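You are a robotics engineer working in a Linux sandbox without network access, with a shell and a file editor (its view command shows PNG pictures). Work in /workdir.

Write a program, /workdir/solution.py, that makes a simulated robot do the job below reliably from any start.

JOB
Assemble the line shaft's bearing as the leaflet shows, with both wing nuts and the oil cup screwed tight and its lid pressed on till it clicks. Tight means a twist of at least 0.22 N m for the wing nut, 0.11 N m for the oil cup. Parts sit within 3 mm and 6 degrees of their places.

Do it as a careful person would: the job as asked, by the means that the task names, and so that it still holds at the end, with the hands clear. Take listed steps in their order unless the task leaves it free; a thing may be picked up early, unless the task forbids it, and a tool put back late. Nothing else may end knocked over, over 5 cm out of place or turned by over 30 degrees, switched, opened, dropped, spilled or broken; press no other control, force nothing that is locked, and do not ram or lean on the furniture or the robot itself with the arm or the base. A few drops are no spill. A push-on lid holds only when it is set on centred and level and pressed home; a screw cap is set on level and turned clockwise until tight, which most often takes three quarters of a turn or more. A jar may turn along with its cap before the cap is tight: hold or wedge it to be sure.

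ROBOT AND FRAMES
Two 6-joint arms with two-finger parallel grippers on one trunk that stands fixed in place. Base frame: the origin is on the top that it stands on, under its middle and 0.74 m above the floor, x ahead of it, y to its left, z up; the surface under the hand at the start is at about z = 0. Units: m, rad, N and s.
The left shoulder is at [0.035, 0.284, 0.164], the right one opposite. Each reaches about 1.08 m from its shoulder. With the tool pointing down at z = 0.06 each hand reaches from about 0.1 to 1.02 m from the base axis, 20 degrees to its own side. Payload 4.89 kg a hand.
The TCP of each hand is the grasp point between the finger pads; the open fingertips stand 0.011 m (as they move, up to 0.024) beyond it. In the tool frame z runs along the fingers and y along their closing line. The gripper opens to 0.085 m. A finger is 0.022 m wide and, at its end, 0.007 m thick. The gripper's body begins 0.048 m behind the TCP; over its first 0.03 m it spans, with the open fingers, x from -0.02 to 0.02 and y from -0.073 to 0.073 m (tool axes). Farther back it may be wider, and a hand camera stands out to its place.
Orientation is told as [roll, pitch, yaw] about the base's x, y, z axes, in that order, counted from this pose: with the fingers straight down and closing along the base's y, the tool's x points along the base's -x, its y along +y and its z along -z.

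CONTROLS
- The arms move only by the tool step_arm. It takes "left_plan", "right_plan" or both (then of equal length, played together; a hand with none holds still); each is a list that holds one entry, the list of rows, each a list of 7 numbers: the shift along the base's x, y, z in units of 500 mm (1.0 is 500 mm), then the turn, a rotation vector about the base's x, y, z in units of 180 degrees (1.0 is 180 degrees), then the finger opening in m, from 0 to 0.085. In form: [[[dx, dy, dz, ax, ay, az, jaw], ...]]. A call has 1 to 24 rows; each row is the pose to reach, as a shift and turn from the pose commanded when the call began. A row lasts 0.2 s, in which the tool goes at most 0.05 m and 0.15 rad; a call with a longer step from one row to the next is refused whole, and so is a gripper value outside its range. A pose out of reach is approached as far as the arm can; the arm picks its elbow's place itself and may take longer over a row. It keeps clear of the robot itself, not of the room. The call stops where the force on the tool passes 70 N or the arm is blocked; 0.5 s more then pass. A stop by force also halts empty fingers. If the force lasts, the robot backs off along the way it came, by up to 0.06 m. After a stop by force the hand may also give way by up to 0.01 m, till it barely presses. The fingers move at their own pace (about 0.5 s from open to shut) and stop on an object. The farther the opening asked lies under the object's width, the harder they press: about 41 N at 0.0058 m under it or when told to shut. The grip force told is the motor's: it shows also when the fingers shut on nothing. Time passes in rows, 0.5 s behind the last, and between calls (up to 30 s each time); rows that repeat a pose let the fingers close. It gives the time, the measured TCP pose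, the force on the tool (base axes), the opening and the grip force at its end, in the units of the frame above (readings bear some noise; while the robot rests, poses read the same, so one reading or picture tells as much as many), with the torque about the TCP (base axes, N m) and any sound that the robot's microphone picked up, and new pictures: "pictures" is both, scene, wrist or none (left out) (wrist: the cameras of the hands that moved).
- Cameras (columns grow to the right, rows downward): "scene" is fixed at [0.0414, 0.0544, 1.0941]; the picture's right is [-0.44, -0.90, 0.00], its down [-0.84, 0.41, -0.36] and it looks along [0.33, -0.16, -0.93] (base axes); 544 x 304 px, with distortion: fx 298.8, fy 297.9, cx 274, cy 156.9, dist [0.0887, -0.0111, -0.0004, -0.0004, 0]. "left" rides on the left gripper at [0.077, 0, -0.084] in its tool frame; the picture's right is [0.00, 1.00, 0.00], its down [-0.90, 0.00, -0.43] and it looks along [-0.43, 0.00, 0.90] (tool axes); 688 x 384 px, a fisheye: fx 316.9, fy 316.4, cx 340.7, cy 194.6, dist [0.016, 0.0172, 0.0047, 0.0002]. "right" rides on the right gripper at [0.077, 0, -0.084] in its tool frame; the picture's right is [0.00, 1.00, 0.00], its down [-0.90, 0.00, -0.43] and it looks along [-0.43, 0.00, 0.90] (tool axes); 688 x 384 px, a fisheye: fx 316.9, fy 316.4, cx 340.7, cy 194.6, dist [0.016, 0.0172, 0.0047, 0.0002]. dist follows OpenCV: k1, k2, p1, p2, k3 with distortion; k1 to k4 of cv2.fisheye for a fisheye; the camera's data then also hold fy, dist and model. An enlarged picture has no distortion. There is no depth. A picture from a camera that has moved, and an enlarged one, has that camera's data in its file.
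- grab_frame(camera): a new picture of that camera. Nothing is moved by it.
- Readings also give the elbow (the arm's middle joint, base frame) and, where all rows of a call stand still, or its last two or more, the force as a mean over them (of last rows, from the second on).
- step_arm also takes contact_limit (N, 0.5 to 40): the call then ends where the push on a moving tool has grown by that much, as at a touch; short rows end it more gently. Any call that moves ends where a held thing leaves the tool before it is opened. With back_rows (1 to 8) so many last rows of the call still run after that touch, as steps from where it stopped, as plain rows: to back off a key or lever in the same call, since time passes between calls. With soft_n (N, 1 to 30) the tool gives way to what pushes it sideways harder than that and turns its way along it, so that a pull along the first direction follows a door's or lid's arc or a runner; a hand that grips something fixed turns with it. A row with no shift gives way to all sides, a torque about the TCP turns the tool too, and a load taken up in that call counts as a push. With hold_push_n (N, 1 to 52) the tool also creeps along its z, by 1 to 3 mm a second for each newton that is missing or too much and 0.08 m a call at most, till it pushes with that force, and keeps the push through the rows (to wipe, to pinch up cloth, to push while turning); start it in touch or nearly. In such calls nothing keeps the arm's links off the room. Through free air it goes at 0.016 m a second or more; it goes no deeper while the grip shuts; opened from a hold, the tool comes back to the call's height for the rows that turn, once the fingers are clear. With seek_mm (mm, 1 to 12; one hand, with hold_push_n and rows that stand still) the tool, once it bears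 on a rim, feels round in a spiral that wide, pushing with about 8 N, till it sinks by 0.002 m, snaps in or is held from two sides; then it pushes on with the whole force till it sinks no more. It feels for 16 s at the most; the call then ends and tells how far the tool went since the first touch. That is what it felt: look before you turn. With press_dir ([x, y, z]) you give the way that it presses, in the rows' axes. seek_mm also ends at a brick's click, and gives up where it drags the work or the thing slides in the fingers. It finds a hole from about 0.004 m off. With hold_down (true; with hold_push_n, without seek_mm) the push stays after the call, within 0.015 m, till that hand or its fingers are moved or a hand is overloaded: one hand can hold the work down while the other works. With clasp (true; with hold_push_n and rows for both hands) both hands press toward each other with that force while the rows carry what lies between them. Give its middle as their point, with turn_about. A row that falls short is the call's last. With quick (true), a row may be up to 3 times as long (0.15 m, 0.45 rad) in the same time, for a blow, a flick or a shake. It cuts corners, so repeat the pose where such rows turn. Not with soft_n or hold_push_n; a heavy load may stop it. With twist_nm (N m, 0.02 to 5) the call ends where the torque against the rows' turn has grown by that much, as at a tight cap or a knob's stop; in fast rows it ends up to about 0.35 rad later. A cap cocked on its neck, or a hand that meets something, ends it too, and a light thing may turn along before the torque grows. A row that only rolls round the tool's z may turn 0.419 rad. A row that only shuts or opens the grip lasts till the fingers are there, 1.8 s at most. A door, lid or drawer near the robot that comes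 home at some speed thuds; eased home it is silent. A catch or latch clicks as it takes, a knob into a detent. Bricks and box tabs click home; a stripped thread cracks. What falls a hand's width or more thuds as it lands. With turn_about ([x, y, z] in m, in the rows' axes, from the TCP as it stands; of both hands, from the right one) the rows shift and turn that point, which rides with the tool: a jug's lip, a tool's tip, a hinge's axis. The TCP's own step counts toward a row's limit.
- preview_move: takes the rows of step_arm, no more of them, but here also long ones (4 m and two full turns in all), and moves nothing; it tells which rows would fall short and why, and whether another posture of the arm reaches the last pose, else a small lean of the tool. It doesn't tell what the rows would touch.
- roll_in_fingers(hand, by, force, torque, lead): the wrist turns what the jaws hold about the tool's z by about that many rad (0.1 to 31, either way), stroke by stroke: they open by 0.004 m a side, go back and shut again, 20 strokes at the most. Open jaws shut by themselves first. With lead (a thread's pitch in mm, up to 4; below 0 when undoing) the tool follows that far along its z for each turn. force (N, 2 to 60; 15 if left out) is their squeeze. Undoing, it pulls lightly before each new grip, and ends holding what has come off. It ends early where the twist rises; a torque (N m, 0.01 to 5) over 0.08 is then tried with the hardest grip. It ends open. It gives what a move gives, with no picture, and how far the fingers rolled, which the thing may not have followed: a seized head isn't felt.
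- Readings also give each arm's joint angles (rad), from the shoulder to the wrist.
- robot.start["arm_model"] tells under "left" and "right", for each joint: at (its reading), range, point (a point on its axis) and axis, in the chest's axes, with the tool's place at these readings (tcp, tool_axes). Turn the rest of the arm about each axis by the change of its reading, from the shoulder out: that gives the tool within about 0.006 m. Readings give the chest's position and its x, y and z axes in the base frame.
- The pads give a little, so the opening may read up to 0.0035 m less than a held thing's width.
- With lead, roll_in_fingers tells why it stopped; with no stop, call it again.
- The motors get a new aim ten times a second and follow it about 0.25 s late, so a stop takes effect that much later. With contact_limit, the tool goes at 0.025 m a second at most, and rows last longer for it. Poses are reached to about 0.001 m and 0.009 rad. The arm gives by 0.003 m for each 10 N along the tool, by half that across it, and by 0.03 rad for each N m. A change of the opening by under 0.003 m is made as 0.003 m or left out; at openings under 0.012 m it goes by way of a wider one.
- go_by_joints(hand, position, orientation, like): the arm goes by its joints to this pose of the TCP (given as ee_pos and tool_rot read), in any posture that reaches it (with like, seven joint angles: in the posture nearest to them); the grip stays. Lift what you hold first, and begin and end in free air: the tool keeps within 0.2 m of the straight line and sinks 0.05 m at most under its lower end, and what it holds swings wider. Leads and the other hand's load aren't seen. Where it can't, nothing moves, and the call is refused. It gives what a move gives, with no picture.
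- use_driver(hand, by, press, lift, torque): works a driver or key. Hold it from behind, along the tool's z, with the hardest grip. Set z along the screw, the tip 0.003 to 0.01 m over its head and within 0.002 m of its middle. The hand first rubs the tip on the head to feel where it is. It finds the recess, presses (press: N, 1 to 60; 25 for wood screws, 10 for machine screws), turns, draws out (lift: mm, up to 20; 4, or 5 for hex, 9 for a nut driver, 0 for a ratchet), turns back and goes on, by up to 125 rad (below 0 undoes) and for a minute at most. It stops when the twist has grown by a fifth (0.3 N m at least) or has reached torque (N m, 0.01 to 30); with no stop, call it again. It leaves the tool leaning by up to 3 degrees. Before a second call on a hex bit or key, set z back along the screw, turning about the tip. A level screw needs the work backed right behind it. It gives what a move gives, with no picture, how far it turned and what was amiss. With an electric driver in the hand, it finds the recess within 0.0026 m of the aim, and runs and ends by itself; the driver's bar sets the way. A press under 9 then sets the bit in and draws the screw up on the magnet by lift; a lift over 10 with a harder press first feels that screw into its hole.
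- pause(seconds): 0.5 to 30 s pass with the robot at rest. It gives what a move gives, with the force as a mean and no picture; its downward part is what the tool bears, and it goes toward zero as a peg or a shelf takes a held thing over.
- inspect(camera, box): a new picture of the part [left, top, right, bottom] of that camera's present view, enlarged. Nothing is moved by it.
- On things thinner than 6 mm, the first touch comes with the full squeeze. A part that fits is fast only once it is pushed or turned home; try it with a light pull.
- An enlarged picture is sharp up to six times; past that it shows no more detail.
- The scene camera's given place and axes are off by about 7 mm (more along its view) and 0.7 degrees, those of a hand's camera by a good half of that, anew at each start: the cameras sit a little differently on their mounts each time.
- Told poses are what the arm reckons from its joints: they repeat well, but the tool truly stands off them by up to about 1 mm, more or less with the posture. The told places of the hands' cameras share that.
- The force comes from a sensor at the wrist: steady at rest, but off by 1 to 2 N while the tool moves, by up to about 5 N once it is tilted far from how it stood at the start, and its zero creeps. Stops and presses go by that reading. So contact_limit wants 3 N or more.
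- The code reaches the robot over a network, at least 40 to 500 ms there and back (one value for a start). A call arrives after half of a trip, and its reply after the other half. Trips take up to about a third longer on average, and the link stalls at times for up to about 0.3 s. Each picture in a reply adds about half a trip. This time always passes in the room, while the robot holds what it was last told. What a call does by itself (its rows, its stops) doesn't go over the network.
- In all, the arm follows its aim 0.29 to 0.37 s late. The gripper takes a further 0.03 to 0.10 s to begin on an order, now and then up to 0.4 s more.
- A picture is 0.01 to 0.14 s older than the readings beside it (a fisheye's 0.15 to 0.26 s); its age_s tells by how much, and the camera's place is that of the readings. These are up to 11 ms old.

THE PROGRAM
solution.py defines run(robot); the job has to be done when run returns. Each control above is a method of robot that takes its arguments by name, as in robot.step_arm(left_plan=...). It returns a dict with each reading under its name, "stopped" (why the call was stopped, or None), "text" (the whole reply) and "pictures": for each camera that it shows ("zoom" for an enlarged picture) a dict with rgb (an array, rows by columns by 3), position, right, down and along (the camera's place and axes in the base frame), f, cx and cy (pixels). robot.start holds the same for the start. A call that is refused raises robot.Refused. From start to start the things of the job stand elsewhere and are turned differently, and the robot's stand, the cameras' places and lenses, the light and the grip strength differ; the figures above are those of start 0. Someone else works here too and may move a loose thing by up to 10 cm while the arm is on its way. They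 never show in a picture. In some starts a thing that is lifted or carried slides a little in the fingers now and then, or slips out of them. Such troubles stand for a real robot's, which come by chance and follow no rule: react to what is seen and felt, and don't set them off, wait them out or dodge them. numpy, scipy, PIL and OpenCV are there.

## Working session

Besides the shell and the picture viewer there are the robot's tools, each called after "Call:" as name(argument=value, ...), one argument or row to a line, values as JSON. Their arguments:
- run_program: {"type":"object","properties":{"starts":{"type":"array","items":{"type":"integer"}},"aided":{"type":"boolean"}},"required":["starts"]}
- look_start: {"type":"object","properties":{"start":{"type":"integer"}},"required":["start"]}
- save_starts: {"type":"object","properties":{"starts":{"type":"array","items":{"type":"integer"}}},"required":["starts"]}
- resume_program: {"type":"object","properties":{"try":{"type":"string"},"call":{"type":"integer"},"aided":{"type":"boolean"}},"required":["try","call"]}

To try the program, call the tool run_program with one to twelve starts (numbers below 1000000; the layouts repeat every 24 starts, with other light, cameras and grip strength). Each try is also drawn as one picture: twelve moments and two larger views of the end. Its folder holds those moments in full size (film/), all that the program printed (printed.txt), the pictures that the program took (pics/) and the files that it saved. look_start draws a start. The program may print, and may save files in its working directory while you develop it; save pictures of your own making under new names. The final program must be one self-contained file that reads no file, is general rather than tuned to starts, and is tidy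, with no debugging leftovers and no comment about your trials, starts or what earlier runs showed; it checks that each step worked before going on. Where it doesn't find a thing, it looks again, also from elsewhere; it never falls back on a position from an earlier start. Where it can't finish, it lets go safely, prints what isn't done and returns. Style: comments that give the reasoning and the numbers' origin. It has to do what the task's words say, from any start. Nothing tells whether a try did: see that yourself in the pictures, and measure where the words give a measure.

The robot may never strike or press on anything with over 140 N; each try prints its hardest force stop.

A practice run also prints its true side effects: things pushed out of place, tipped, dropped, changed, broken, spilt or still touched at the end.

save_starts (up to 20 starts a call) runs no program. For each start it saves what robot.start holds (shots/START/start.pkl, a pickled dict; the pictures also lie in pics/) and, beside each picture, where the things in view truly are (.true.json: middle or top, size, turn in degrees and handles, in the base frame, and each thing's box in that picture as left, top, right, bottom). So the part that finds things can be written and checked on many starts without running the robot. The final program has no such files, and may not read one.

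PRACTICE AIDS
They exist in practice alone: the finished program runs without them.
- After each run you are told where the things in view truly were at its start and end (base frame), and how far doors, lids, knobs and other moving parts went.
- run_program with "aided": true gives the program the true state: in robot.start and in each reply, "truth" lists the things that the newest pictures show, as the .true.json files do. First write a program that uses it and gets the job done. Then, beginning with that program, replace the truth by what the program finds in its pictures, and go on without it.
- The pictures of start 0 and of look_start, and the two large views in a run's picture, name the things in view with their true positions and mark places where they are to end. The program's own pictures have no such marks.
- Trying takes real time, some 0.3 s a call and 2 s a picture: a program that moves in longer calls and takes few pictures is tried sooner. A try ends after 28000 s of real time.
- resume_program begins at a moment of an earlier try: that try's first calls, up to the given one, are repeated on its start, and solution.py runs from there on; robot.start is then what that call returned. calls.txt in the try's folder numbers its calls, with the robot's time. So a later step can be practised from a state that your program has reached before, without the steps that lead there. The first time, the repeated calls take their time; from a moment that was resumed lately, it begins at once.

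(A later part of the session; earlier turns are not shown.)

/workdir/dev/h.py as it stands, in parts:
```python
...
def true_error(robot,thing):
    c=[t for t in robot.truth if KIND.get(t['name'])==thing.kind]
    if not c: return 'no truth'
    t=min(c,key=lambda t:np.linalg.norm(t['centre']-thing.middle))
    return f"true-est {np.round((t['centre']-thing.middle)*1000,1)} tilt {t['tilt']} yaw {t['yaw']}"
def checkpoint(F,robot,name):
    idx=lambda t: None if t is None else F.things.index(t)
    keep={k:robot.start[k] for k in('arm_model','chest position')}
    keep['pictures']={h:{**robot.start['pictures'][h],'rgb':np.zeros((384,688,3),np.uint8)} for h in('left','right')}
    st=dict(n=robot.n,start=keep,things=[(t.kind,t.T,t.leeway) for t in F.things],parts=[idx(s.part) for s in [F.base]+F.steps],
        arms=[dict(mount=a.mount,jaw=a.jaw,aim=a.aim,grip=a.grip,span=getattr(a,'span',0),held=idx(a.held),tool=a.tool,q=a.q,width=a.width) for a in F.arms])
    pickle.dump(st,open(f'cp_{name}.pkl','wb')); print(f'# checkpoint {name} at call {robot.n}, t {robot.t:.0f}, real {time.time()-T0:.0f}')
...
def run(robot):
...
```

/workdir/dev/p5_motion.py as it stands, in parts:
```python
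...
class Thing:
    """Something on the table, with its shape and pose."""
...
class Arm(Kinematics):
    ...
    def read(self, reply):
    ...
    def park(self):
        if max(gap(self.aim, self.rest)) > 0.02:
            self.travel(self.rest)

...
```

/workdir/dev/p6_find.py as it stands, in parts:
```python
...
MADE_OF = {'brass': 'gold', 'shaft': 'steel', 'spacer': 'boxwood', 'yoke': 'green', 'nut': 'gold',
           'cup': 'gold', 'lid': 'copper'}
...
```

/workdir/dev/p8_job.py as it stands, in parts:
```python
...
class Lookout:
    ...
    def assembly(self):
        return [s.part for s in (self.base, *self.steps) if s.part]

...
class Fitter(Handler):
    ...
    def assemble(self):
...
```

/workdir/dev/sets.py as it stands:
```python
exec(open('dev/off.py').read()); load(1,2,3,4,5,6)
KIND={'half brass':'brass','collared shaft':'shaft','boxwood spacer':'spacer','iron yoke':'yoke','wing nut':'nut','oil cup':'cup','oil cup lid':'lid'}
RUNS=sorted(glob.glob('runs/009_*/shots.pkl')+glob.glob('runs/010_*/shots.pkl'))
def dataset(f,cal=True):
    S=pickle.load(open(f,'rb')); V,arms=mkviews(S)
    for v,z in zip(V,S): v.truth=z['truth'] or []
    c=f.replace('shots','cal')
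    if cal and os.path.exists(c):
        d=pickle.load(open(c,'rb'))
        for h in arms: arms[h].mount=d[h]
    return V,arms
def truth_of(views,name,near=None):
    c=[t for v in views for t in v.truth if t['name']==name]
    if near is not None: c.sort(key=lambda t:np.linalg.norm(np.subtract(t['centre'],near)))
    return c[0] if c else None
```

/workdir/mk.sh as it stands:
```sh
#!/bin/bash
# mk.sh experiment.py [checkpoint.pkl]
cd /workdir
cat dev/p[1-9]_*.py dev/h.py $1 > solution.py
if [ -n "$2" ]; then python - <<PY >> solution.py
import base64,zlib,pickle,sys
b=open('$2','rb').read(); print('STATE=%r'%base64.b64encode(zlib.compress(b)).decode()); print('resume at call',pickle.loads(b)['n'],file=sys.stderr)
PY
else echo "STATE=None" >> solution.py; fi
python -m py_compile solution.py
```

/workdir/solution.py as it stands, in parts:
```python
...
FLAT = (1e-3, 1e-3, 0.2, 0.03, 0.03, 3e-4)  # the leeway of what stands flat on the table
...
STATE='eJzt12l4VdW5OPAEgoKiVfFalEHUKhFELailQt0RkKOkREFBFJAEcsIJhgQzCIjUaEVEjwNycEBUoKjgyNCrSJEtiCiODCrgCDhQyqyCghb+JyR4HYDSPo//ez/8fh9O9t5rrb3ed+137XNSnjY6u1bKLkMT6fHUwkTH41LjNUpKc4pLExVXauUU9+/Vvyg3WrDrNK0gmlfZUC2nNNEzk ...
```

```bash
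cd /workdir; sed -n 1,380p dev/p8_job.py
```

```text
# -------------------------------------------------------------------- the job

class Step:
    """One part and where it goes: on which step's part, and at which pose (mm) in its frame.
    It comes straight down from 'hover' above that, and the first grip ends 'short' of it."""

    def __init__(self, name, kind, on, place, hover, attitude=np.eye(3), short=0):
        self.name, self.kind, self.on = name, kind, on
        self.place, self.hover, self.short = pose(attitude, np.array(place) * MM), hover * MM, short * MM
        self.part, self.done = None, False

    @property
    def target(self):
        return self.on.part.T @ self.place

    def above(self, height):
        return shift(height * Z) @ self.target


def leaflet_steps():
    """The leaflet's steps, in its order."""
    base = Step('pedestal', 'pedestal', None, (0, 0, 0), 0)
    yoke = Step('yoke', 'yoke', base, (0, 0, 77.2), 29)
    cup = Step('oil cup', 'cup', yoke, (0, 0, 32.3), 11, short=5.5)
    studs = (('first', -60), ('second', 60))
    return base, [
        Step('lower half brass', 'brass', base, (0, 0, 65), 25),
        # The fingers must reach past the shaft's middle, which will lie level with the
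        # brass's top. So it is let go just above its groove.
        Step('shaft', 'shaft', base, (0, 0, 64.8), 22, turn(np.pi / 2 * X), short=4.5),
        Step('upper half brass', 'brass', base, (0, 0, 65), 22, DOWN),
        *[Step(f'{nth} spacer', 'spacer', base, (x, 0, 65.2), 41) for nth, x in studs], yoke,
        *[Step(f'{nth} wing nut', 'nut', base, (x, 0, 89), 17, short=10.5) for nth, x in studs], cup,
        Step('lid', 'lid', cup, (0, 0, 32), 12, short=4)]


TIGHT = {'nut': 0.22, 'cup': 0.11}  # N m, from the task
PITCH = 1.5 * MM  # as counted on the studs
FIRM = 0.014  # asked for so much less than a thing's width, the jaws give their full force
FLAT = (1e-3, 1e-3, 0.2, 0.03, 0.03, 3e-4)  # the leeway of what stands flat on the table
STEADY = (1e-3, 1e-3, 0.01, 0.002, 0.002, 3e-4)  # and once it has been measured
SEATED = (0.01, 0.01, 0.02, 0.0015, 0.0015, 0.001)  # the leeway of a mounted part
CLEAR = 0.52  # the match of a part seen close up; a wrong pose or part gives less
FORK = 0.024  # the opening at which the fingers straddle a nut's hub
SLACK = 0.7  # how far they then turn before their edges meet its wings
SWEEP = np.pi + SLACK + 0.4  # the wrist's turn for one stroke and for tightening at its end


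class Lookout:
    """Knows where things are, and keeps that up to date."""

    def __init__(self, robot):
        self.things = []
        self.arms = left, right = [Arm(robot, name, self.things) for name in ('left', 'right')]
        left.other, right.other = right, left
        self.base, self.steps = leaflet_steps()
        self.surveys, self.stale = 0, True

    def others(self, thing):
        return [t for t in self.things if t is not thing]

    def assembly(self):
        return [s.part for s in (self.base, *self.steps) if s.part]

    def loose(self, kind):
        return [t for t in self.things if t.kind == kind and t not in self.assembly()]

    def nearest_arm(self, thing):
        return min(self.arms, key=lambda a: np.linalg.norm(a.base - thing.middle))

    def ride_along(self):
        """What is mounted goes where the pedestal goes."""
        for step in self.steps:
            if step.part:
                twins = step.target @ step.part.shape.twins(60)
                if step.kind in TIGHT:
                    twins = step.target @ spin(circle(120)[:, None] * Z)
                step.part.T = min(twins, key=lambda T: gap(T, step.part.T)[1])

    def aim_camera(self, arm, eye, at, yaw, half):
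        arm.jaw = WIDE
        arm.travel(frame(heading(np.array(yaw)), at - eye, eye) @ inv(LENS))
        arm.pause(SETTLE)
        return arm.picture(at, half)

    def overview(self, arm):
        """Wide pictures of the arm's half of the table, from above everything on it. Each new
        survey looks from somewhere else."""
        views, mirror = [], np.array([1, -arm.side, 1])
        aside = 0.05 * heading(np.array(2.1 * self.surveys)) * bool(self.surveys)
        for eye, at, yaw in (((0.28, 0.40), (0.30, 0.38), 0), ((0.40, 0.30), (0.33, 0.31), -1.57),
                             ((0.34, 0.04), (0.31, 0.06), -2.4), ((0.22, 0.12), (0.36, 0.12), 0.3)):
            with contextlib.suppress(Trouble):
                views.append(self.aim_camera(arm, (np.r_[eye, 0.42] + aside) * mirror,
                                             (np.r_[at, 0] + aside) * mirror, -arm.side * yaw, 1.0))
        return views

    def place_standing(self, kind, views, around, span):
        """Find a large thing that stands flat on the table, and enter it."""
        known = [t for t in self.things if t.kind == kind]
        poses = search(kind, views, np.array(around), span, floor=0, count=4) + [t.T for t in known]
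        found = [Thing(kind, shift(-T[2, 3] * Z) @ T, FLAT) for T in poses]
        for thing in found:
            # The cameras may sit some millimetres off their given places.
            fit([thing], views, np.array([20, 16, 12, 10, 8, 6, 4, 3, 3]) * MM, wobble=3 * MM)
        best = max(found, key=lambda t: t.match)
        if best.match < 0.5:
            raise Trouble(f'the {kind} is not found')
        if not known:
            self.things.append(best)
            return best
        known[0].T = min(best.T @ best.shape.twins(), key=lambda T: gap(T, known[0].T)[1])
        return known[0]

    def survey(self):
        """Find everything on the table, and the cameras' true mounts from the pedestal."""
        wide, near = [], []
        try:
            for arm in self.arms:
                arm.other.park()
                views = self.overview(arm)
                if not wide:
                    self.base.part = self.place_standing('pedestal', views[-2:], (0.3, 0), 0.22)
                    self.ride_along()
                    self.place_standing('leaflet', views, (0.56, 0), 0.24)
                self.place_standing(arm.name + ' board', views, (0.3, -0.28 * arm.side), 0.2)
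                middle = self.base.part.middle
                for sight, yaw in (((0.5, 0, -1), 0), ((0, 0, -1), 1.4), ((0, -0.8, -1), -1.57)):
                    eye = middle - 0.28 * unit(sight) * (1, -arm.side, 1)
                    with contextlib.suppress(Trouble):
                        near.append(self.aim_camera(arm, eye, middle, -arm.side * yaw, 0.135))
                wide += views
        finally:
            self.surveys += 1
        pedestal = self.base.part
        pedestal.leeway = FLAT
        fit([pedestal], near, np.array([12, 10, 8, 6, 5, 4, 3, 3, 2, 2, 1.5, 1.5, 1.2, 1.2, 1.2]) * MM,
            self.assembly(), calibrate=len(self.assembly()) == 1)
        self.ride_along()
        standing = [t for t in self.things if t.kind not in MADE_OF]
        fit([t for t in standing if t is not pedestal], wide, np.array([10, 8, 6, 4, 3, 3]) * MM)
        for thing in standing:
            thing.leeway = STEADY
        self.things[:] = standing + self.assembly()[1:]
        feet = [(arm.base[:2], 0.085) for arm in self.arms] + [((0, 0), 0.11)]
        places = [clue for clue in clues(wide, self.things)
                  if all(np.linalg.norm(clue[0][:2] - at) > radius for at, radius in feet)]
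        self.things += identify(wide, self.things, [s.kind for s in self.steps if not s.part], places)
        self.stale = False

    def glance(self, arm):
        """Make sure that the tall things, which the arms steer round, still stand where they did."""
        arm.other.park()
        tall = [Thing(t.kind, t.T, STEADY) for t in self.things if t.kind in ('pedestal', 'leaflet')]
        at = np.mean([t.T[:3, 3] for t in tall], 0) - 0.05 * X
        view = self.aim_camera(arm, np.array([0.27, at[1] - 0.1 * arm.side, 0.45]), at, 0.0, 1.0)
        fit(tall, [view], np.array([6, 5, 4, 3, 3]) * MM, self.assembly()[1:], wobble=MM)
        print('   glance', [round(t.match, 2) for t in tall])
        self.stale = min(t.match for t in tall) < 0.45

    def two_looks(self, arm, point, half, slants):
        """Close pictures from two sides."""
        arm.other.park()
        arm.jaw = WIDE
        first = arm.look(point, half, slants=slants)
        return [first, arm.look(point, half, slants=slants, cost=lambda tools: 10.0 * (
            angle(apply(tools, LENS[:3, 3]) - point, first.eye - point) < 0.5))]

    def examine(self, part):
        """Measure closely how a loose part lies. One that isn't there is struck off."""
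        middle, others = part.middle, self.others(part)
        floor = max(0.005, apply(part.T, part.shape.skin)[:, 2].min())
        views = self.two_looks(self.nearest_arm(part), middle, part.shape.radius + 0.03, (0, 0.3, 0.55))
        for span in (0.014, 0.035):
            seen = locate(part.kind, views, middle, span, others, floor)
            print('   examine', part.kind, span, round(seen.match, 2), np.round(seen.middle, 4), np.round(np.degrees(angle(seen.T[:3, 2], Z))))
            if seen.match > CLEAR and not any(overlap(seen, t) for t in others):
                part.T = seen.T
                # Where a board's edge runs matters to a millimetre if the fingers pass by it.
                beside = [t for t in others if 'board' in t.kind and t.distance(part.middle) < 0.04]
                fit([part, *beside], views, np.array([3, 2, 1.5, 1.2, 1, 1]) * MM, self.things)
                return views
        self.things.remove(part)
        raise Trouble(f'the {part.kind} is not where it was')

    def gauge(self, arm, views, mate=None):
        """Measure how the part lies in the hand, where it may have turned or slid; and from the
        same pictures where its mate is."""
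        part, tried = arm.held, []
        pad = shift((fingertip(arm.span) - 0.006) * Z)
        moves = [np.eye(4)] + [move(by * sign) for move, by in (
            (spin, 0.15 * Y), (shift, 0.004 * Z), (shift, 0.005 * X), (spin, 0.25 * Z), (spin, 0.35 * Y),
            (shift, 0.008 * Z)) for sign in (1, -1)]
        for move in moves:
            tried.append(Thing(part.kind, arm.tool @ pad @ move @ inv(pad) @ arm.grip))
            fit(tried[-1:], views, np.array([4, 3, 2.5, 2, 1.5, 1.2]) * MM, self.others(part))
            if tried[-1].match > 0.7:
                break
        part.T = max(tried, key=lambda t: t.match).T
        fit([part] + [mate] * bool(mate), views, np.array([3, 2.5, 2, 1.5, 1.2, 0.9, 0.9]) * MM, self.things)
        if mate and mate.match < 0.4:
            self.stale = True
            raise Trouble(f'the {mate.kind} is not where it was')
        if part.match < 0.45:
            raise Trouble(f'the {part.kind} is not seen in the hand')
        arm.grip = inv(arm.tool) @ part.T

    def verify(self, arm, step):
        """Whether the step's part is seen in its place, within the task's 3 mm and 6 degrees
        less a margin for what the cameras may miss."""
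        part, mate = step.part, step.on.part
        self.ride_along()
        views = self.two_looks(arm, part.middle, max(part.shape.radius + 0.02, 0.05), (0.55, 0.8))
        turns = circle(24)[:24 // part.shape.fold] if step.kind in TIGHT else [0]
        tried = [Thing(step.kind, shift(up * Z) @ part.T @ spin(a * Z)) for a in turns for up in (0, 0.005)]
        for thing in tried:
            fit([thing], views, np.array([5, 4, 3, 2, 1.5, 1.2]) * MM, self.others(part))
        part.T, part.leeway = max((t.match, k, t.T, t.leeway) for k, t in enumerate(tried))[2:]
        fit([part, mate], views, np.array([2.5, 2, 1.5, 1.2, 1, 1]) * MM, self.things)
        off = np.linalg.norm(part.middle - apply(step.target, part.shape.middle))
        tilt = min(gap(part.T, T)[1] for T in step.target @ part.shape.twins(120))
        if step.kind in TIGHT:
            tilt = angle(part.T[:3, 2], step.target[:3, 2])
        print('   verify', round(part.match, 2), round(mate.match, 2), np.round((part.middle - apply(step.target, part.shape.middle)) * 1000, 1), round(tilt, 3))
        if part.match < 0.45 or off > 2.4 * MM or tilt > np.radians(5):
            return False
        part.leeway = SEATED
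        self.ride_along()
        return True


class Handler(Lookout):
    """Picks parts up, passes them from hand to hand and puts them down."""

    def __init__(self, robot):
        super().__init__(robot)
        self.failed = []  # the tool's poses in this step's earlier picks

    def wound_up(self, arm, tool, axis, things):
        """The cost of the best roll about a screw's axis to begin strokes from, and the tool there."""
        tools = screwed(tool, axis, circle(32))
        q = arm.solve(tools)
        valid = ~np.isnan(q).any(1)
        room = np.full(32, -1.0)
        body, links, _ = arm.clearances(q[valid], things, arm.other.solve(arm.other.rest))
        room[valid] = np.minimum(body, links - 0.01)
        strokes = (np.arange(32)[:, None] + np.arange(int(SWEEP / circle(32)[1]) + 2)) % 32
        rolls, room = q[strokes, 5], room[strokes].min(1)
        cost = 40 * np.maximum(0, 0.03 - room) + 0.1 * np.abs(rolls).max(1)
        cost = np.where((room > 0) & (np.abs(np.diff(rolls)) < 1).all(1), cost, np.inf)
        return cost.min(), tools[cost.argmin()]

    def placing(self, arm, step, part, grip, width):
        """The cost of the best tool pose that sets the part, held so, in its place; and that pose."""
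        ghost, things = Thing(step.kind, step.above(step.short)), self.others(part)
        tools = ghost.T @ part.shape.twins() @ inv(grip)
        # The camera should face away from the other arm, which watches from the far side.
        costs = 0.1 * np.abs(arm.solve(tools)[:, 5]) + 0.4 * (1 + arm.side * tools[:, 1, 0])
        ways = sorted(((c, T) for c, T in zip(costs, tools) if c < np.inf), key=lambda way: way[0])
        if step.kind in TIGHT:
            ways = [self.wound_up(arm, tools[0], ghost.T[:3, 3], things)]
        found = [(np.inf, None)]
        for cost, tool in ways:
            ghost.T = tool @ grip
            cost += rate_closely(arm, tool, width, RELEASE, things, ghost)
            if cost < np.inf and not np.isnan(arm.solve(shift((step.hover + 0.05) * Z) @ tool)).any():
                found.append((cost, tool))
            if len(found) > 3:
                break
        return min(found, key=lambda way: way[0])

    def plan(self, step, part):
        """The pick and, if the part has to change hands, the second grasp and where; or None."""
        table, things, plans, later = grasps(step.kind), self.others(part), [], {}
        for arm in self.arms:
            cost = rate_roughly(arm, step.kind, step.above(step.short), things, RELEASE).min(0)
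            # What is turned or pressed home has to be held along its axis.
            later[arm] = np.where(table.axial | (step.kind not in (*TIGHT, 'lid')), cost, np.inf)
            far = 3 * np.linalg.norm(arm.base - part.middle)
            for pick in picks(arm, part, things, self.failed, later[arm] - np.minimum(table.cost, 9), 5):
                cost = pick.cost + far + self.placing(arm, step, part, inv(pick.grasp), pick.width)[0]
                plans.append((cost, pick, None, None))
        if min((plan[0] for plan in plans), default=np.inf) > 6.5:
            near = self.nearest_arm(part)
            plans += (self.plan_passes(near, step, part, later[near.other])
                      or self.plan_passes(near.other, step, part, later[near]))
        best = min(plans, key=lambda plan: plan[0], default=[np.inf])
        return best[1:] if best[0] < np.inf else None

    def plan_passes(self, arm, step, part, later):
        """Plans in which this arm picks the part up and the other mounts it."""
        table, things = grasps(step.kind), self.others(part)
        takers = []
        for _, w, v in best_ways(later[None], 5):
            cost = later[w, v] + self.placing(arm.other, step, part, inv(table.tools[0, w, v]), table.width[w])[0]
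            takers += [Pick(cost, arm.other, T, table.width[w], SPARES[1])
                       for T in table.tools[:, w, v] if cost < np.inf]
        if not takers:
            return []

        def crowding(spread):
            return np.where(spread > 1.4, 0.5 * (spread - 2.2) ** 2, np.inf)

        spreads = angle(table.tools[:, :, :1, None, :3, 2], np.array([t.grasp[:3, 2] for t in takers]))
        pairs, plans = [], []
        for giver in picks(arm, part, things, self.failed, crowding(spreads).min(-1), 16):
            for taker in takers:
                cost = giver.cost + taker.cost + crowding(angle(giver.grasp[:3, 2], taker.grasp[:3, 2]))
                if cost < np.inf and (room := hands_apart(giver, taker)) > 1.5 * MM:
                    pairs.append((cost + tightness(room), giver, taker))
        for cost, giver, taker in sorted(pairs, key=lambda pair: pair[0])[:12]:
            extra, where = meeting(giver, taker, part, things)
            if where is not None:
                plans.append((cost + extra + 2, giver, taker, where))
            if len(plans) == 3:
                break
        return plans

    def take(self, pick, part, tool):
        """Come in along the fingers, feeling for anything in the way, and shut them on the part."""
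        arm = pick.arm
        arm.set_jaw(pick.width + 2 * pick.spare)
        arm.line(back(tool, 0.025), 0.01)
        if arm.line(tool, 0.003, contact_limit=6)['stopped']:
            if gap(arm.aim, tool)[0] > 0.002:
                arm.withdraw()
                raise Trouble(f'the fingers met something on the way to the {part.kind}')
            arm.line(back(arm.aim, 0.7 * MM))
        arm.set_jaw(pick.width - FIRM)
        arm.pause(0.5)
        # The pads' give takes up to 3.5 mm off the reading.
        if not -0.0045 < arm.width - pick.width < 0.003 or arm.width < 0.002:
            arm.set_jaw(max(arm.width, pick.width) + 2 * pick.spare)
            arm.withdraw()
            raise Trouble(f'the fingers did not shut on the {part.kind} as they should')
        arm.held, arm.grip, arm.span = part, inv(pick.grasp), pick.width

    def pick_up(self, pick, part, views):
        arm = pick.arm
        arm.other.park()
        self.failed.append(part.T @ pick.grasp)
        arm.jaw = WIDE
        arm.travel(back(part.T @ pick.grasp, STAND_OFF))
        arm.pause(SETTLE)
        # A last look, in case it was moved meanwhile.
        view, before = arm.picture(part.middle, part.shape.radius + 0.015), part.T
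        check = Thing(part.kind, part.T, (0.02,) * 3 + (0.001,) * 3)
        fit([check], [view], [2 * MM, 1.5 * MM, MM], self.others(part))
        print('   last look', round(check.match, 2))
        if check.match < 0.4:
            raise Trouble(f'the {part.kind} has moved')
        fit([part], views + [view], [1.5 * MM, 1.2 * MM, MM], self.others(part))
        self.take(pick, part, shift(part.middle - apply(before, part.shape.middle)) @ before @ pick.grasp)
        arm.carry(shift(0.04 * Z) @ arm.aim, 0.008)

    def hand_over(self, giver, taker, where):
        a, b, part = giver.arm, taker.arm, giver.arm.held
        a.travel(where @ giver.grasp)
        b.jaw = WIDE
        b.travel(back(where @ taker.grasp, PARTING))
        for away in (PARTING, 0.03):
            b.line(back(part.T @ taker.grasp, away), 0.01)
            b.pause(SETTLE)
            self.gauge(a, [arm.picture(part.middle, part.shape.radius + 0.015) for arm in (a, b)])
            room = hands_apart(giver._replace(grasp=inv(a.grip)), taker)
            print('   hand over', round(part.match, 2), np.round(np.array(gap(inv(a.grip), giver.grasp)) * 1000), round(room * 1000, 1))
            if room < 0:
                b.withdraw()
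                raise Trouble(f'the {part.kind} has slid in the fingers')
            if away == PARTING:
                a.carry(where @ inv(a.grip))
                b.set_jaw(taker.width + 2 * SPARES[0])
        self.take(taker, part, part.T @ taker.grasp)
        a.held = None
        a.set_jaw(giver.width + 2 * SPARES[0])
        a.withdraw(PARTING)

    def put_down(self, arm):
```

```bash
cd /workdir; sed -n 380,650p dev/p8_job.py; cat dev/h.py dev/e1.py dev/fake.py
```

```text
    def put_down(self, arm):
        """Lay what the hand holds on a free, flat spot."""
        part, things = arm.held, self.others(arm.held)
        arm.other.park()
        spots = np.array(list(itertools.product(np.arange(0.2, 0.5, 0.02), -arm.side * np.arange(0, 0.43, 0.02),
                                                (0, 0.01))))
        disc = np.concatenate([r * heading(circle(24)) for r in np.arange(0, part.shape.radius + 0.03, 0.008)])
        flat = np.abs(distance_from(things, spots[:, None] + disc + 0.006 * Z) - 0.006).max(1) < 0.002
        spots = spots[flat][np.argsort(np.linalg.norm(spots[flat] - (0.36, -0.25 * arm.side, 0), axis=1))]
        attitudes = [arm.aim[:3, :3]] * bool(angle(arm.aim[:3, 2], -Z) < 1.0) + [DOWN]
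        for R, spot, yaw in itertools.product(attitudes, spots[:30], (0, 0.8, -0.8, 1.6, -1.6, 2.4, -2.4, 3.1)):
            tool = pose(turn(yaw * Z) @ R)
            low = apply(tool, np.vstack([apply(arm.grip, part.shape.skin), pad_points(arm.span)]))[:, 2].min()
            tool[:3, 3] = spot - np.r_[apply(tool @ arm.grip, part.shape.middle)[:2], low]
            if rate_closely(arm, shift(0.003 * Z) @ tool, arm.span, SPARES[0], things, None) < 0.5:
                arm.travel(shift(0.03 * Z) @ tool)
                arm.line(shift(-0.002 * Z) @ tool, 0.003, contact_limit=5)
                arm.let_go(SPARES[0])
                return
        raise Trouble(f'there is no free spot for the {part.kind}')

    def fetch(self, step):
        """Bring a part for this step into a hand, held so that it can be mounted."""
        if self.loose(step.kind) and not self.stale:
            self.glance(self.nearest_arm(self.loose(step.kind)[0]))
        if self.stale or not self.loose(step.kind):
            self.survey()
        if not self.loose(step.kind):
            raise Trouble(f'no {step.kind} is found')
        part = min(self.loose(step.kind),
                   key=lambda t: angle(t.T[:3, 2], step.target[:3, 2]) * (not t.shape.flips))
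        views = self.examine(part)
        plan = self.plan(step, part)
        if not plan:
            arm = self.nearest_arm(part)
            for pick in rough_picks(arm, part, self.others(part), self.failed)[:1]:
                self.pick_up(pick, part, views)
                self.put_down(arm)
            raise Trouble(f'the {part.kind} lay where it could not be taken for mounting')
        pick, taker, where = plan
        print('   plan', pick.arm.name, round(pick.cost, 1), pick.width, pick.spare, taker and taker.width)
        self.pick_up(pick, part, views)
        if taker:
            self.hand_over(pick, taker, where)
        return (taker or pick).arm


class Fitter(Handler):
    """Mounts the parts."""

    def watch(self, arm, point, half):
        """A picture by the other arm, from the side that the working hand's camera can't see."""
        part, own = arm.held, unit(apply(arm.tool, LENS[:3, 3]) - point)
        skin = apply(part.T, part.shape.skin[::4])

        def cost(tools):
            eyes = apply(tools, LENS[:3, 3])
            hidden = [hands_hide([(arm.tool, arm.width)], eye, skin).mean() for eye in eyes]
            return 1.5 * np.abs(unit(eyes - point) @ own) + 2 * np.array(hidden)
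        arm.other.jaw = WIDE
        return arm.other.look(point, half, 0.25, (0.8, 1.0, 1.2), cost)

    def line_up(self, arm, step):
        """Hold the part just over its place. Each camera sees part and place in one picture,
        so the arms' own errors drop out."""
        part = arm.held
        tool = self.placing(arm, step, part, arm.grip, arm.span)[1]
        if tool is None:
            raise Trouble(f'the {step.name} can not be set in as it is held')
        twin = inv(step.above(step.short)) @ tool @ arm.grip
        # The first look is from above the whole assembly, in case that was moved meanwhile.
        top = max(apply(t.T, t.shape.skin)[:, 2].max() for t in self.assembly())
        height = max(step.hover, top - apply(step.target, part.shape.skin)[:, 2].min()) + 0.008
        arm.other.park()
        arm.travel(step.above(height) @ twin @ inv(arm.grip))
        for n in range(4):
            place = apply(step.target, part.shape.middle)
            point = (part.middle + place) / 2
            half = max(part.shape.radius + 0.015, 0.04) + np.linalg.norm(point - place)
            if n:
                arm.pause(SETTLE)
            views = [arm.other.picture(point, half) if n else self.watch(arm, point, half),
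                     arm.picture(point, half)]
            self.gauge(arm, views, step.on.part)
            if step.on is self.base:
                self.ride_along()
            tool = step.above(step.hover) @ twin @ inv(arm.grip)
            off, tilt = gap(part.T, tool @ arm.grip)
            print('   line up', n, round(part.match, 2), round(step.on.part.match, 2), round(off * 1000, 1), round(tilt * 1000))
            # The aim is moved by what is missing, as the arm stands a little off its aim.
            arm.carry(tool @ inv(arm.tool) @ arm.aim, 0.01)
            if off < MM and tilt < 0.025:
                return

    def lower(self, arm, step):
        """Take the part straight down, feeling round if it catches on a rim. Gives how far
        above its place it stays."""
        def above():
            return arm.held.middle[2] - apply(step.target, arm.held.shape.middle)[2]

        for n in range(3):
            if n < 2:
                arm.line(shift((step.short - above() - MM) * Z) @ arm.aim, 0.002, contact_limit=6)
            else:
                arm.follow([arm.aim] * 5, hold_push_n=8, seek_mm=3, press_dir=[0, 0, -1])
            arm.check_load()
            print('   lower', n, round((above() - step.short) * 1000, 1), arm.force)
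            if above() < step.short + 1.5 * MM:
                break
        return above()

    def set_in(self, arm, step):
        """Mount a part that only has to be laid in its place."""
        # Guided by seat or stud, it may sink the last millimetres by itself.
        if self.lower(arm, step) > step.short + 0.005:
            arm.carry(shift(step.hover * Z) @ arm.aim, 0.005)
            raise Trouble(f'the {step.name} does not go in')
        step.part = arm.held
        arm.let_go()

    def stroke(self, arm, axis, by, twist, step=0.2):
        """Turn clockwise along the thread. Gives whether the twist rose on the way."""
        count = int(np.ceil(by / step))
        reply = arm.follow(screwed(arm.aim, axis, np.arange(1, count + 1) * by / count, PITCH), twist_nm=twist)
        return 'torque' in (reply['stopped'] or '')

    def start_thread(self, arm, step):
        """Set a screwed part on, give it half a turn and try it with a light pull."""
        part = arm.held
        self.lower(arm, step)
        arm.other.park()
        axis = part.T[:3, 3]
        arm.line(shift(-0.7 * MM * Z) @ arm.aim)
        self.stroke(arm, axis, np.pi, TIGHT[step.kind])
        before = arm.tool[2, 3]
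        if arm.width > arm.span - 0.005:
            arm.line(shift(0.005 * Z) @ arm.aim, 0.001, contact_limit=3)
        print('   pulled', arm.tool[2, 3] - before)
        if arm.tool[2, 3] > before + 0.003:
            arm.carry(shift(step.hover * Z) @ arm.aim, 0.005)
            raise Trouble(f'the thread of the {step.name} does not take')
        step.part = part
        arm.let_go()

    def tighten(self, arm, axis, zero, goal, most):
        """Turn on in small steps, reading the twist at rest. Gives the highest reading."""
        highest = 0.0
        for _ in range(int(most / 0.04)):
            arm.follow([screwed(arm.aim, axis, 0.04)] * 4)
            highest = max(highest, arm.torque[2] - zero)
            print('     twist', round(arm.torque[2] - zero, 2), arm.width)
            if highest > goal:
                break
        return highest

    def screw_nut(self, arm, step):
        """Run a wing nut down and tighten it. The pads would slip on it, so the fingers stay
        open round its hub and push the wings like a fork, half a turn at a stroke."""
        axis, height = step.target[:3, 3], step.short - PITCH / 2
        arm.other.park()
        # The fingertips reach to 6 mm above the nut's foot; its wings are 25 mm high.
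        cost, start = self.wound_up(arm, pose(DOWN, axis + (0.006 + fingertip(FORK)) * Z), axis, self.assembly() + self.loose('leaflet'))
        if cost == np.inf:
            raise Trouble(f'the wrist has no room to turn the {step.name}')
        arm.jaw = FORK
        arm.travel(shift((step.short + 0.024) * Z) @ start)
        lead = 0.0
        for _ in range(26):
            down = screwed(shift(height * Z) @ start, axis, lead)
            arm.line(shift(0.024 * Z) @ down, turning=0.4)
            arm.line(down, 0.004, contact_limit=5)
            if arm.tool[2, 3] > down[2, 3] + 0.004:  # it came down on the wings
                arm.line(shift(0.024 * Z) @ down)
                lead = (lead + 0.8) % 3.2
                continue
            zero = arm.torque[2]
            if self.stroke(arm, axis, np.pi + SLACK - lead, 0.15):
                # Twice the asked twist covers the sensor's noise and the thread's friction.
                twist = self.tighten(arm, axis, zero, 2 * TIGHT['nut'], 0.5)
            else:
                twist = 0.0
            arm.line(screwed(arm.aim, axis, -0.3))
            arm.line(shift(0.026 * Z) @ arm.aim)
            if twist > 2 * TIGHT['nut']:
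                return
            height, lead = max(0.0, height - PITCH / 2), 0.0
        raise Trouble(f'the {step.name} does not get tight')

    def screw_cup(self, arm, step):
        axis = step.target[:3, 3]
        arm.other.park()
        cost, start = self.wound_up(arm, pose(DOWN, axis + (0.021 + fingertip(0.03)) * Z), axis, self.assembly() + self.loose('leaflet'))
        arm.jaw = 0.04
        arm.travel(shift(0.03 * Z) @ start)
        height = step.short - PITCH / 2
        for _ in range(20):
            arm.line(shift(height * Z) @ start, 0.005, turning=0.4)
            arm.pause(0.5)
            zero = arm.torque[2]
            arm.set_jaw(0.03 - FIRM)
            twist = 0.0
            if self.stroke(arm, axis, np.pi, 0.08) or height == 0:
                twist = self.tighten(arm, axis, zero, 2 * TIGHT['cup'], 0.5)
            arm.set_jaw(0.04)
            if twist > 1.3 * TIGHT['cup']:
                arm.withdraw()
                return
            height = max(0.0, height - PITCH / 2)
        arm.withdraw()
        raise Trouble('the oil cup does not get tight')

    def press_lid(self, arm, step):
        """Press the lid home with the shut fingertips on its knob."""
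        arm.jaw = 0.0
        knob = apply(step.target, 0.023 * Z) + fingertip(0) * Z
        cost, tool = self.wound_up(arm, pose(DOWN, knob), knob, self.assembly() + self.loose('leaflet'))
        arm.travel(shift(0.02 * Z) @ screwed(tool, knob, SWEEP / 2))
        arm.line(shift(-0.02 * Z) @ arm.aim, 0.002, contact_limit=5)
        for push in (15, 25, 35):
            reply = arm.follow([arm.aim] * 10, hold_push_n=push)
            if 'click' in reply['text']:
                break
        arm.withdraw()

    def mount(self, step):
        arm = self.nearest_arm(self.base.part) if self.base.part else None
        if not step.part:
            arm = self.fetch(step)
            self.line_up(arm, step)
            (self.start_thread if step.kind in TIGHT else self.set_in)(arm, step)
            self.ride_along()
        finish = {'nut': self.screw_nut, 'cup': self.screw_cup, 'lid': self.press_lid}.get(step.kind)
        if finish:
            finish(arm, step)
        if not self.verify(arm, step):
            step.part = None
            raise Trouble(f'the {step.name} is not in its place')
        step.done = True

    def recover(self):
        """Get both hands empty and into free air."""
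        for arm in self.arms:
            arm.aim = arm.tool
            with contextlib.suppress(Trouble):
                arm.check_load()
        for arm in self.arms:
            if arm.held:
                self.put_down(arm)

    def assemble(self):
        for arm in self.arms:
            # Nothing on the table is higher than 0.27 m, or taller than the parts nearer than 0.45 m.
            arm.line(pose(DOWN, (min(0.45, arm.tool[0, 3]), arm.tool[1, 3], max(0.34, arm.tool[2, 3]))))
        for step in self.steps:
            self.do(step)
            if not step.done:
                break

    def do(self, step):
        self.failed = []
        for _ in range(8):
            try:
                self.recover()
                self.mount(step)
                return
            except Trouble as trouble:
                print(f'{step.name}: {trouble}')


# ======== development harness
import pickle, time, traceback, base64, zlib
KIND={'half brass':'brass','collared shaft':'shaft','boxwood spacer':'spacer','iron yoke':'yoke','wing nut':'nut','oil cup':'cup','oil cup lid':'lid','bearing pedestal':'pedestal'}
np.set_printoptions(precision=4,suppress=True,linewidth=200)
class Spy:
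    def __init__(s,r,state):
        s.r=r; s.Refused=r.Refused; s.shots=[]; s.F=None; s.truth=[]; s.n=0; s.t=0; s.verbose=False; s.log=open('log.txt','w')
        s.start=dict(r.start)
        if state: s.start={**r.start,**state['start']}; s.n=state['n']
        s.truth=r.start.get('truth') or []
    def __getattr__(s,name):
        f=getattr(s.r,name)
        def call(**kw):
            o=f(**kw); s.n+=1; s.t=o.get('t',s.t)
            if o.get('truth'): s.truth=o['truth']
            if name=='inspect':
                a=s.F.arms[kw['camera']=='right']; z=dict(o['pictures']['zoom'])
                z.update(hand=a.name,tool=a.tool,width=a.width,otool=a.other.tool,owidth=a.other.width,n=s.n,truth=o.get('truth'),mount=a.mount,things=[(t.kind,t.T) for t in s.F.things])
                s.shots.append(z); line=f'{s.n} inspect {a.name}'
            else:
                h=kw.get('hand') or ('left' if 'left_plan' in kw else 'right' if 'right_plan' in kw else None)
                line=f'{s.n} t{s.t:.1f} {name} '+' '.join(f'{k}={v if not k.endswith("plan") else len(v[0])}' for k,v in kw.items())
                for h in [h] if h else ['left','right']:
                    line+=f" | {np.round(o[h+'_ee_pos'],4)} F{np.round(o[h+'_contact_force'],1)} M{np.round(o[h+'_torque'],3)} w{o[h+'_gripper_width']} g{o[h+'_grip_force']}"
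                words=[l for l in o['text'].split('\n') if not l.startswith(('t:','left_','right_','chest','left joints','right joints')) and l.strip()]
                if o['stopped'] or words: line+=f" {words or o['stopped']}"
            print(line,file=s.log,flush=True)
            if s.verbose: print('     ',line)
            return o
        return call
def true_error(robot,thing):
    c=[t for t in robot.truth if KIND.get(t['name'])==thing.kind]
    if not c: return 'no truth'
    t=min(c,key=lambda t:np.linalg.norm(t['centre']-thing.middle))
    return f"true-est {np.round((t['centre']-thing.middle)*1000,1)} tilt {t['tilt']} yaw {t['yaw']}"
def checkpoint(F,robot,name):
    idx=lambda t: None if t is None else F.things.index(t)
    keep={k:robot.start[k] for k in('arm_model','chest position')}
    keep['pictures']={h:{**robot.start['pictures'][h],'rgb':np.zeros((384,688,3),np.uint8)} for h in('left','right')}
    st=dict(n=robot.n,start=keep,things=[(t.kind,t.T,t.leeway) for t in F.things],parts=[idx(s.part) for s in [F.base]+F.steps],
        arms=[dict(mount=a.mount,jaw=a.jaw,aim=a.aim,grip=a.grip,span=getattr(a,'span',0),held=idx(a.held),tool=a.tool,q=a.q,width=a.width) for a in F.arms])
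    pickle.dump(st,open(f'cp_{name}.pkl','wb')); print(f'# checkpoint {name} at call {robot.n}, t {robot.t:.0f}, real {time.time()-T0:.0f}')
def restore(F,st):
    F.things+=[Thing(k,T,l if l==FLAT else None) for k,T,l in st['things']]
    for s,i in zip([F.base]+F.steps,st['parts']): s.part=None if i is None else F.things[i]
    for a,d in zip(F.arms,st['arms']):
        a.__dict__.update(d); a.held=None if d['held'] is None else F.things[d['held']]
def run(robot):
    global T0; T0=time.time()
    st=pickle.loads(zlib.decompress(base64.b64decode(STATE))) if STATE else None
    if st and 'left_ee_pos' not in robot.start: robot.start=robot.pause(seconds=0.5); st['n']+=1
    robot=Spy(robot,st); F=robot.F=Fitter(robot); F.robot=robot
    if st: restore(F,st)
    try: experiment(F,robot)
    except Exception: traceback.print_exc(file=__import__('sys').stdout)
    finally:
        for z in robot.shots: z['rgb']=cv2.imencode('.png',z['rgb'])[1]
        pickle.dump(robot.shots,open('shots.pkl','wb')); print('real',round(time.time()-T0),'sim',robot.t,'pictures',len(robot.shots))
def experiment(F,robot):
    if not F.things:
        F.survey()
        for t in F.things: print(t.kind,np.round(t.middle,3),round(t.match,2),true_error(robot,t))
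        checkpoint(F,robot,'survey')
    for s in F.steps:
        if s.part: s.part.T=s.target
    for k,step in enumerate(F.steps[:6]):
        if step.part: continue
        print(step.name)
        F.mount(step); print('   ',true_error(robot,step.part))
        checkpoint(F,robot,str(k))
exec(open('dev/sets.py').read()); load(7,8)
def world(f):
    d=pickle.load(open(f.replace('shots','cal'),'rb')); start=pickle.load(open('shots/0/start.pkl','rb'))
    F=Fitter(NS(start=start)); F.base.part=Thing('pedestal',d['ped'],FLAT); F.things+=[F.base.part]+[Thing(k,T) for k,T in d['big'].items()]+[Thing(p[0],p[2]) for p in d['parts']]
    lb=d['big']['left board']; F.things.append(Thing('brass',lb@pose(DOWN@turn(np.pi/2*Z),(0.035,0.002,0.01))))
    return F
def revive(f):
    st=pickle.load(open(f,'rb')); start=pickle.load(open('shots/0/start.pkl','rb')); start.update(st['start'])
    F=Fitter(NS(start=start)); F.things+=[Thing(*t) for t in st['things']]
    for s,i in zip([F.base]+F.steps,st['parts']): s.part=None if i is None else F.things[i]
    for a,d in zip(F.arms,st['arms']):
        a.__dict__.update(d); a.held=None if d['held'] is None else F.things[d['held']]
    return F
def put(a,T): a.tool=a.aim=T; a.q=a.solve(T)
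```

```bash
cd /workdir; python - <<'E'
s=open('dev/h.py').read()
s=s.replace("parts=[idx(s.part) for s in [F.base]+F.steps],","parts=[idx(s.part) for s in [F.base]+F.steps],done=[s.done for s in F.steps],stale=F.stale,surveys=F.surveys,")
s=s.replace("    F.things+=[Thing(k,T,l if l==FLAT else None) for k,T,l in st['things']]","    F.things+=[Thing(k,T,l) for k,T,l in st['things']]\n    F.stale,F.surveys=st['stale'],st['surveys']\n    for s,d in zip(F.steps,st['done']): s.done=d")
s=s.replace("def run(robot):\n    global T0","def run(robot):\n    global T0")
open('dev/h.py','w').write(s)
s=open('dev/fake.py').read()
s=s.replace("    for a,d in zip(F.arms","    for s,d in zip(F.steps,st.get('done',[])): s.done=d\n    for a,d in zip(F.arms")
open('dev/fake.py','w').write(s)
E
cat > dev/e1.py <<'E'
import builtins
def experiment(F,robot):
    say=builtins.print
    def both(*a,**k):
        say(*a,**k)
        if 'file' not in k: say('#',*a,file=robot.log,flush=True)
    globals()['print']=both
    do=F.do
    def traced(step):
        if step.done: return
        print(step.name)
        do(step)
        if step.part: print('   ',true_error(robot,step.part))
        checkpoint(F,robot,str(F.steps.index(step)))
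    F.do=traced
    survey=F.survey
    def surveyed():
        survey()
        for t in F.things:
            if t.kind in MADE_OF and t not in F.assembly(): print('   found',t.kind,np.round(t.middle,3),round(t.match,2),true_error(robot,t))
        checkpoint(F,robot,f'survey{F.surveys}')
    F.survey=surveyed
    start=F.start_thread
    def started(arm,step):
        start(arm,step); checkpoint(F,robot,f'started{F.steps.index(step)}')
    F.start_thread=started
    if STATE:
        for step in F.steps:
            F.do(step)
            if not step.done: break
    else: F.assemble()
    for arm in F.arms: arm.park()
E
./mk.sh dev/e1.py; ls runs | tail -5; free -m; nproc
```

```text
018_start101
019_start101
020_start101
021_start101
022_start101
               total        used        free      shared  buff/cache   available
Mem:            3984         337        3585          13         283        3647
Swap:              0           0           0
2
```

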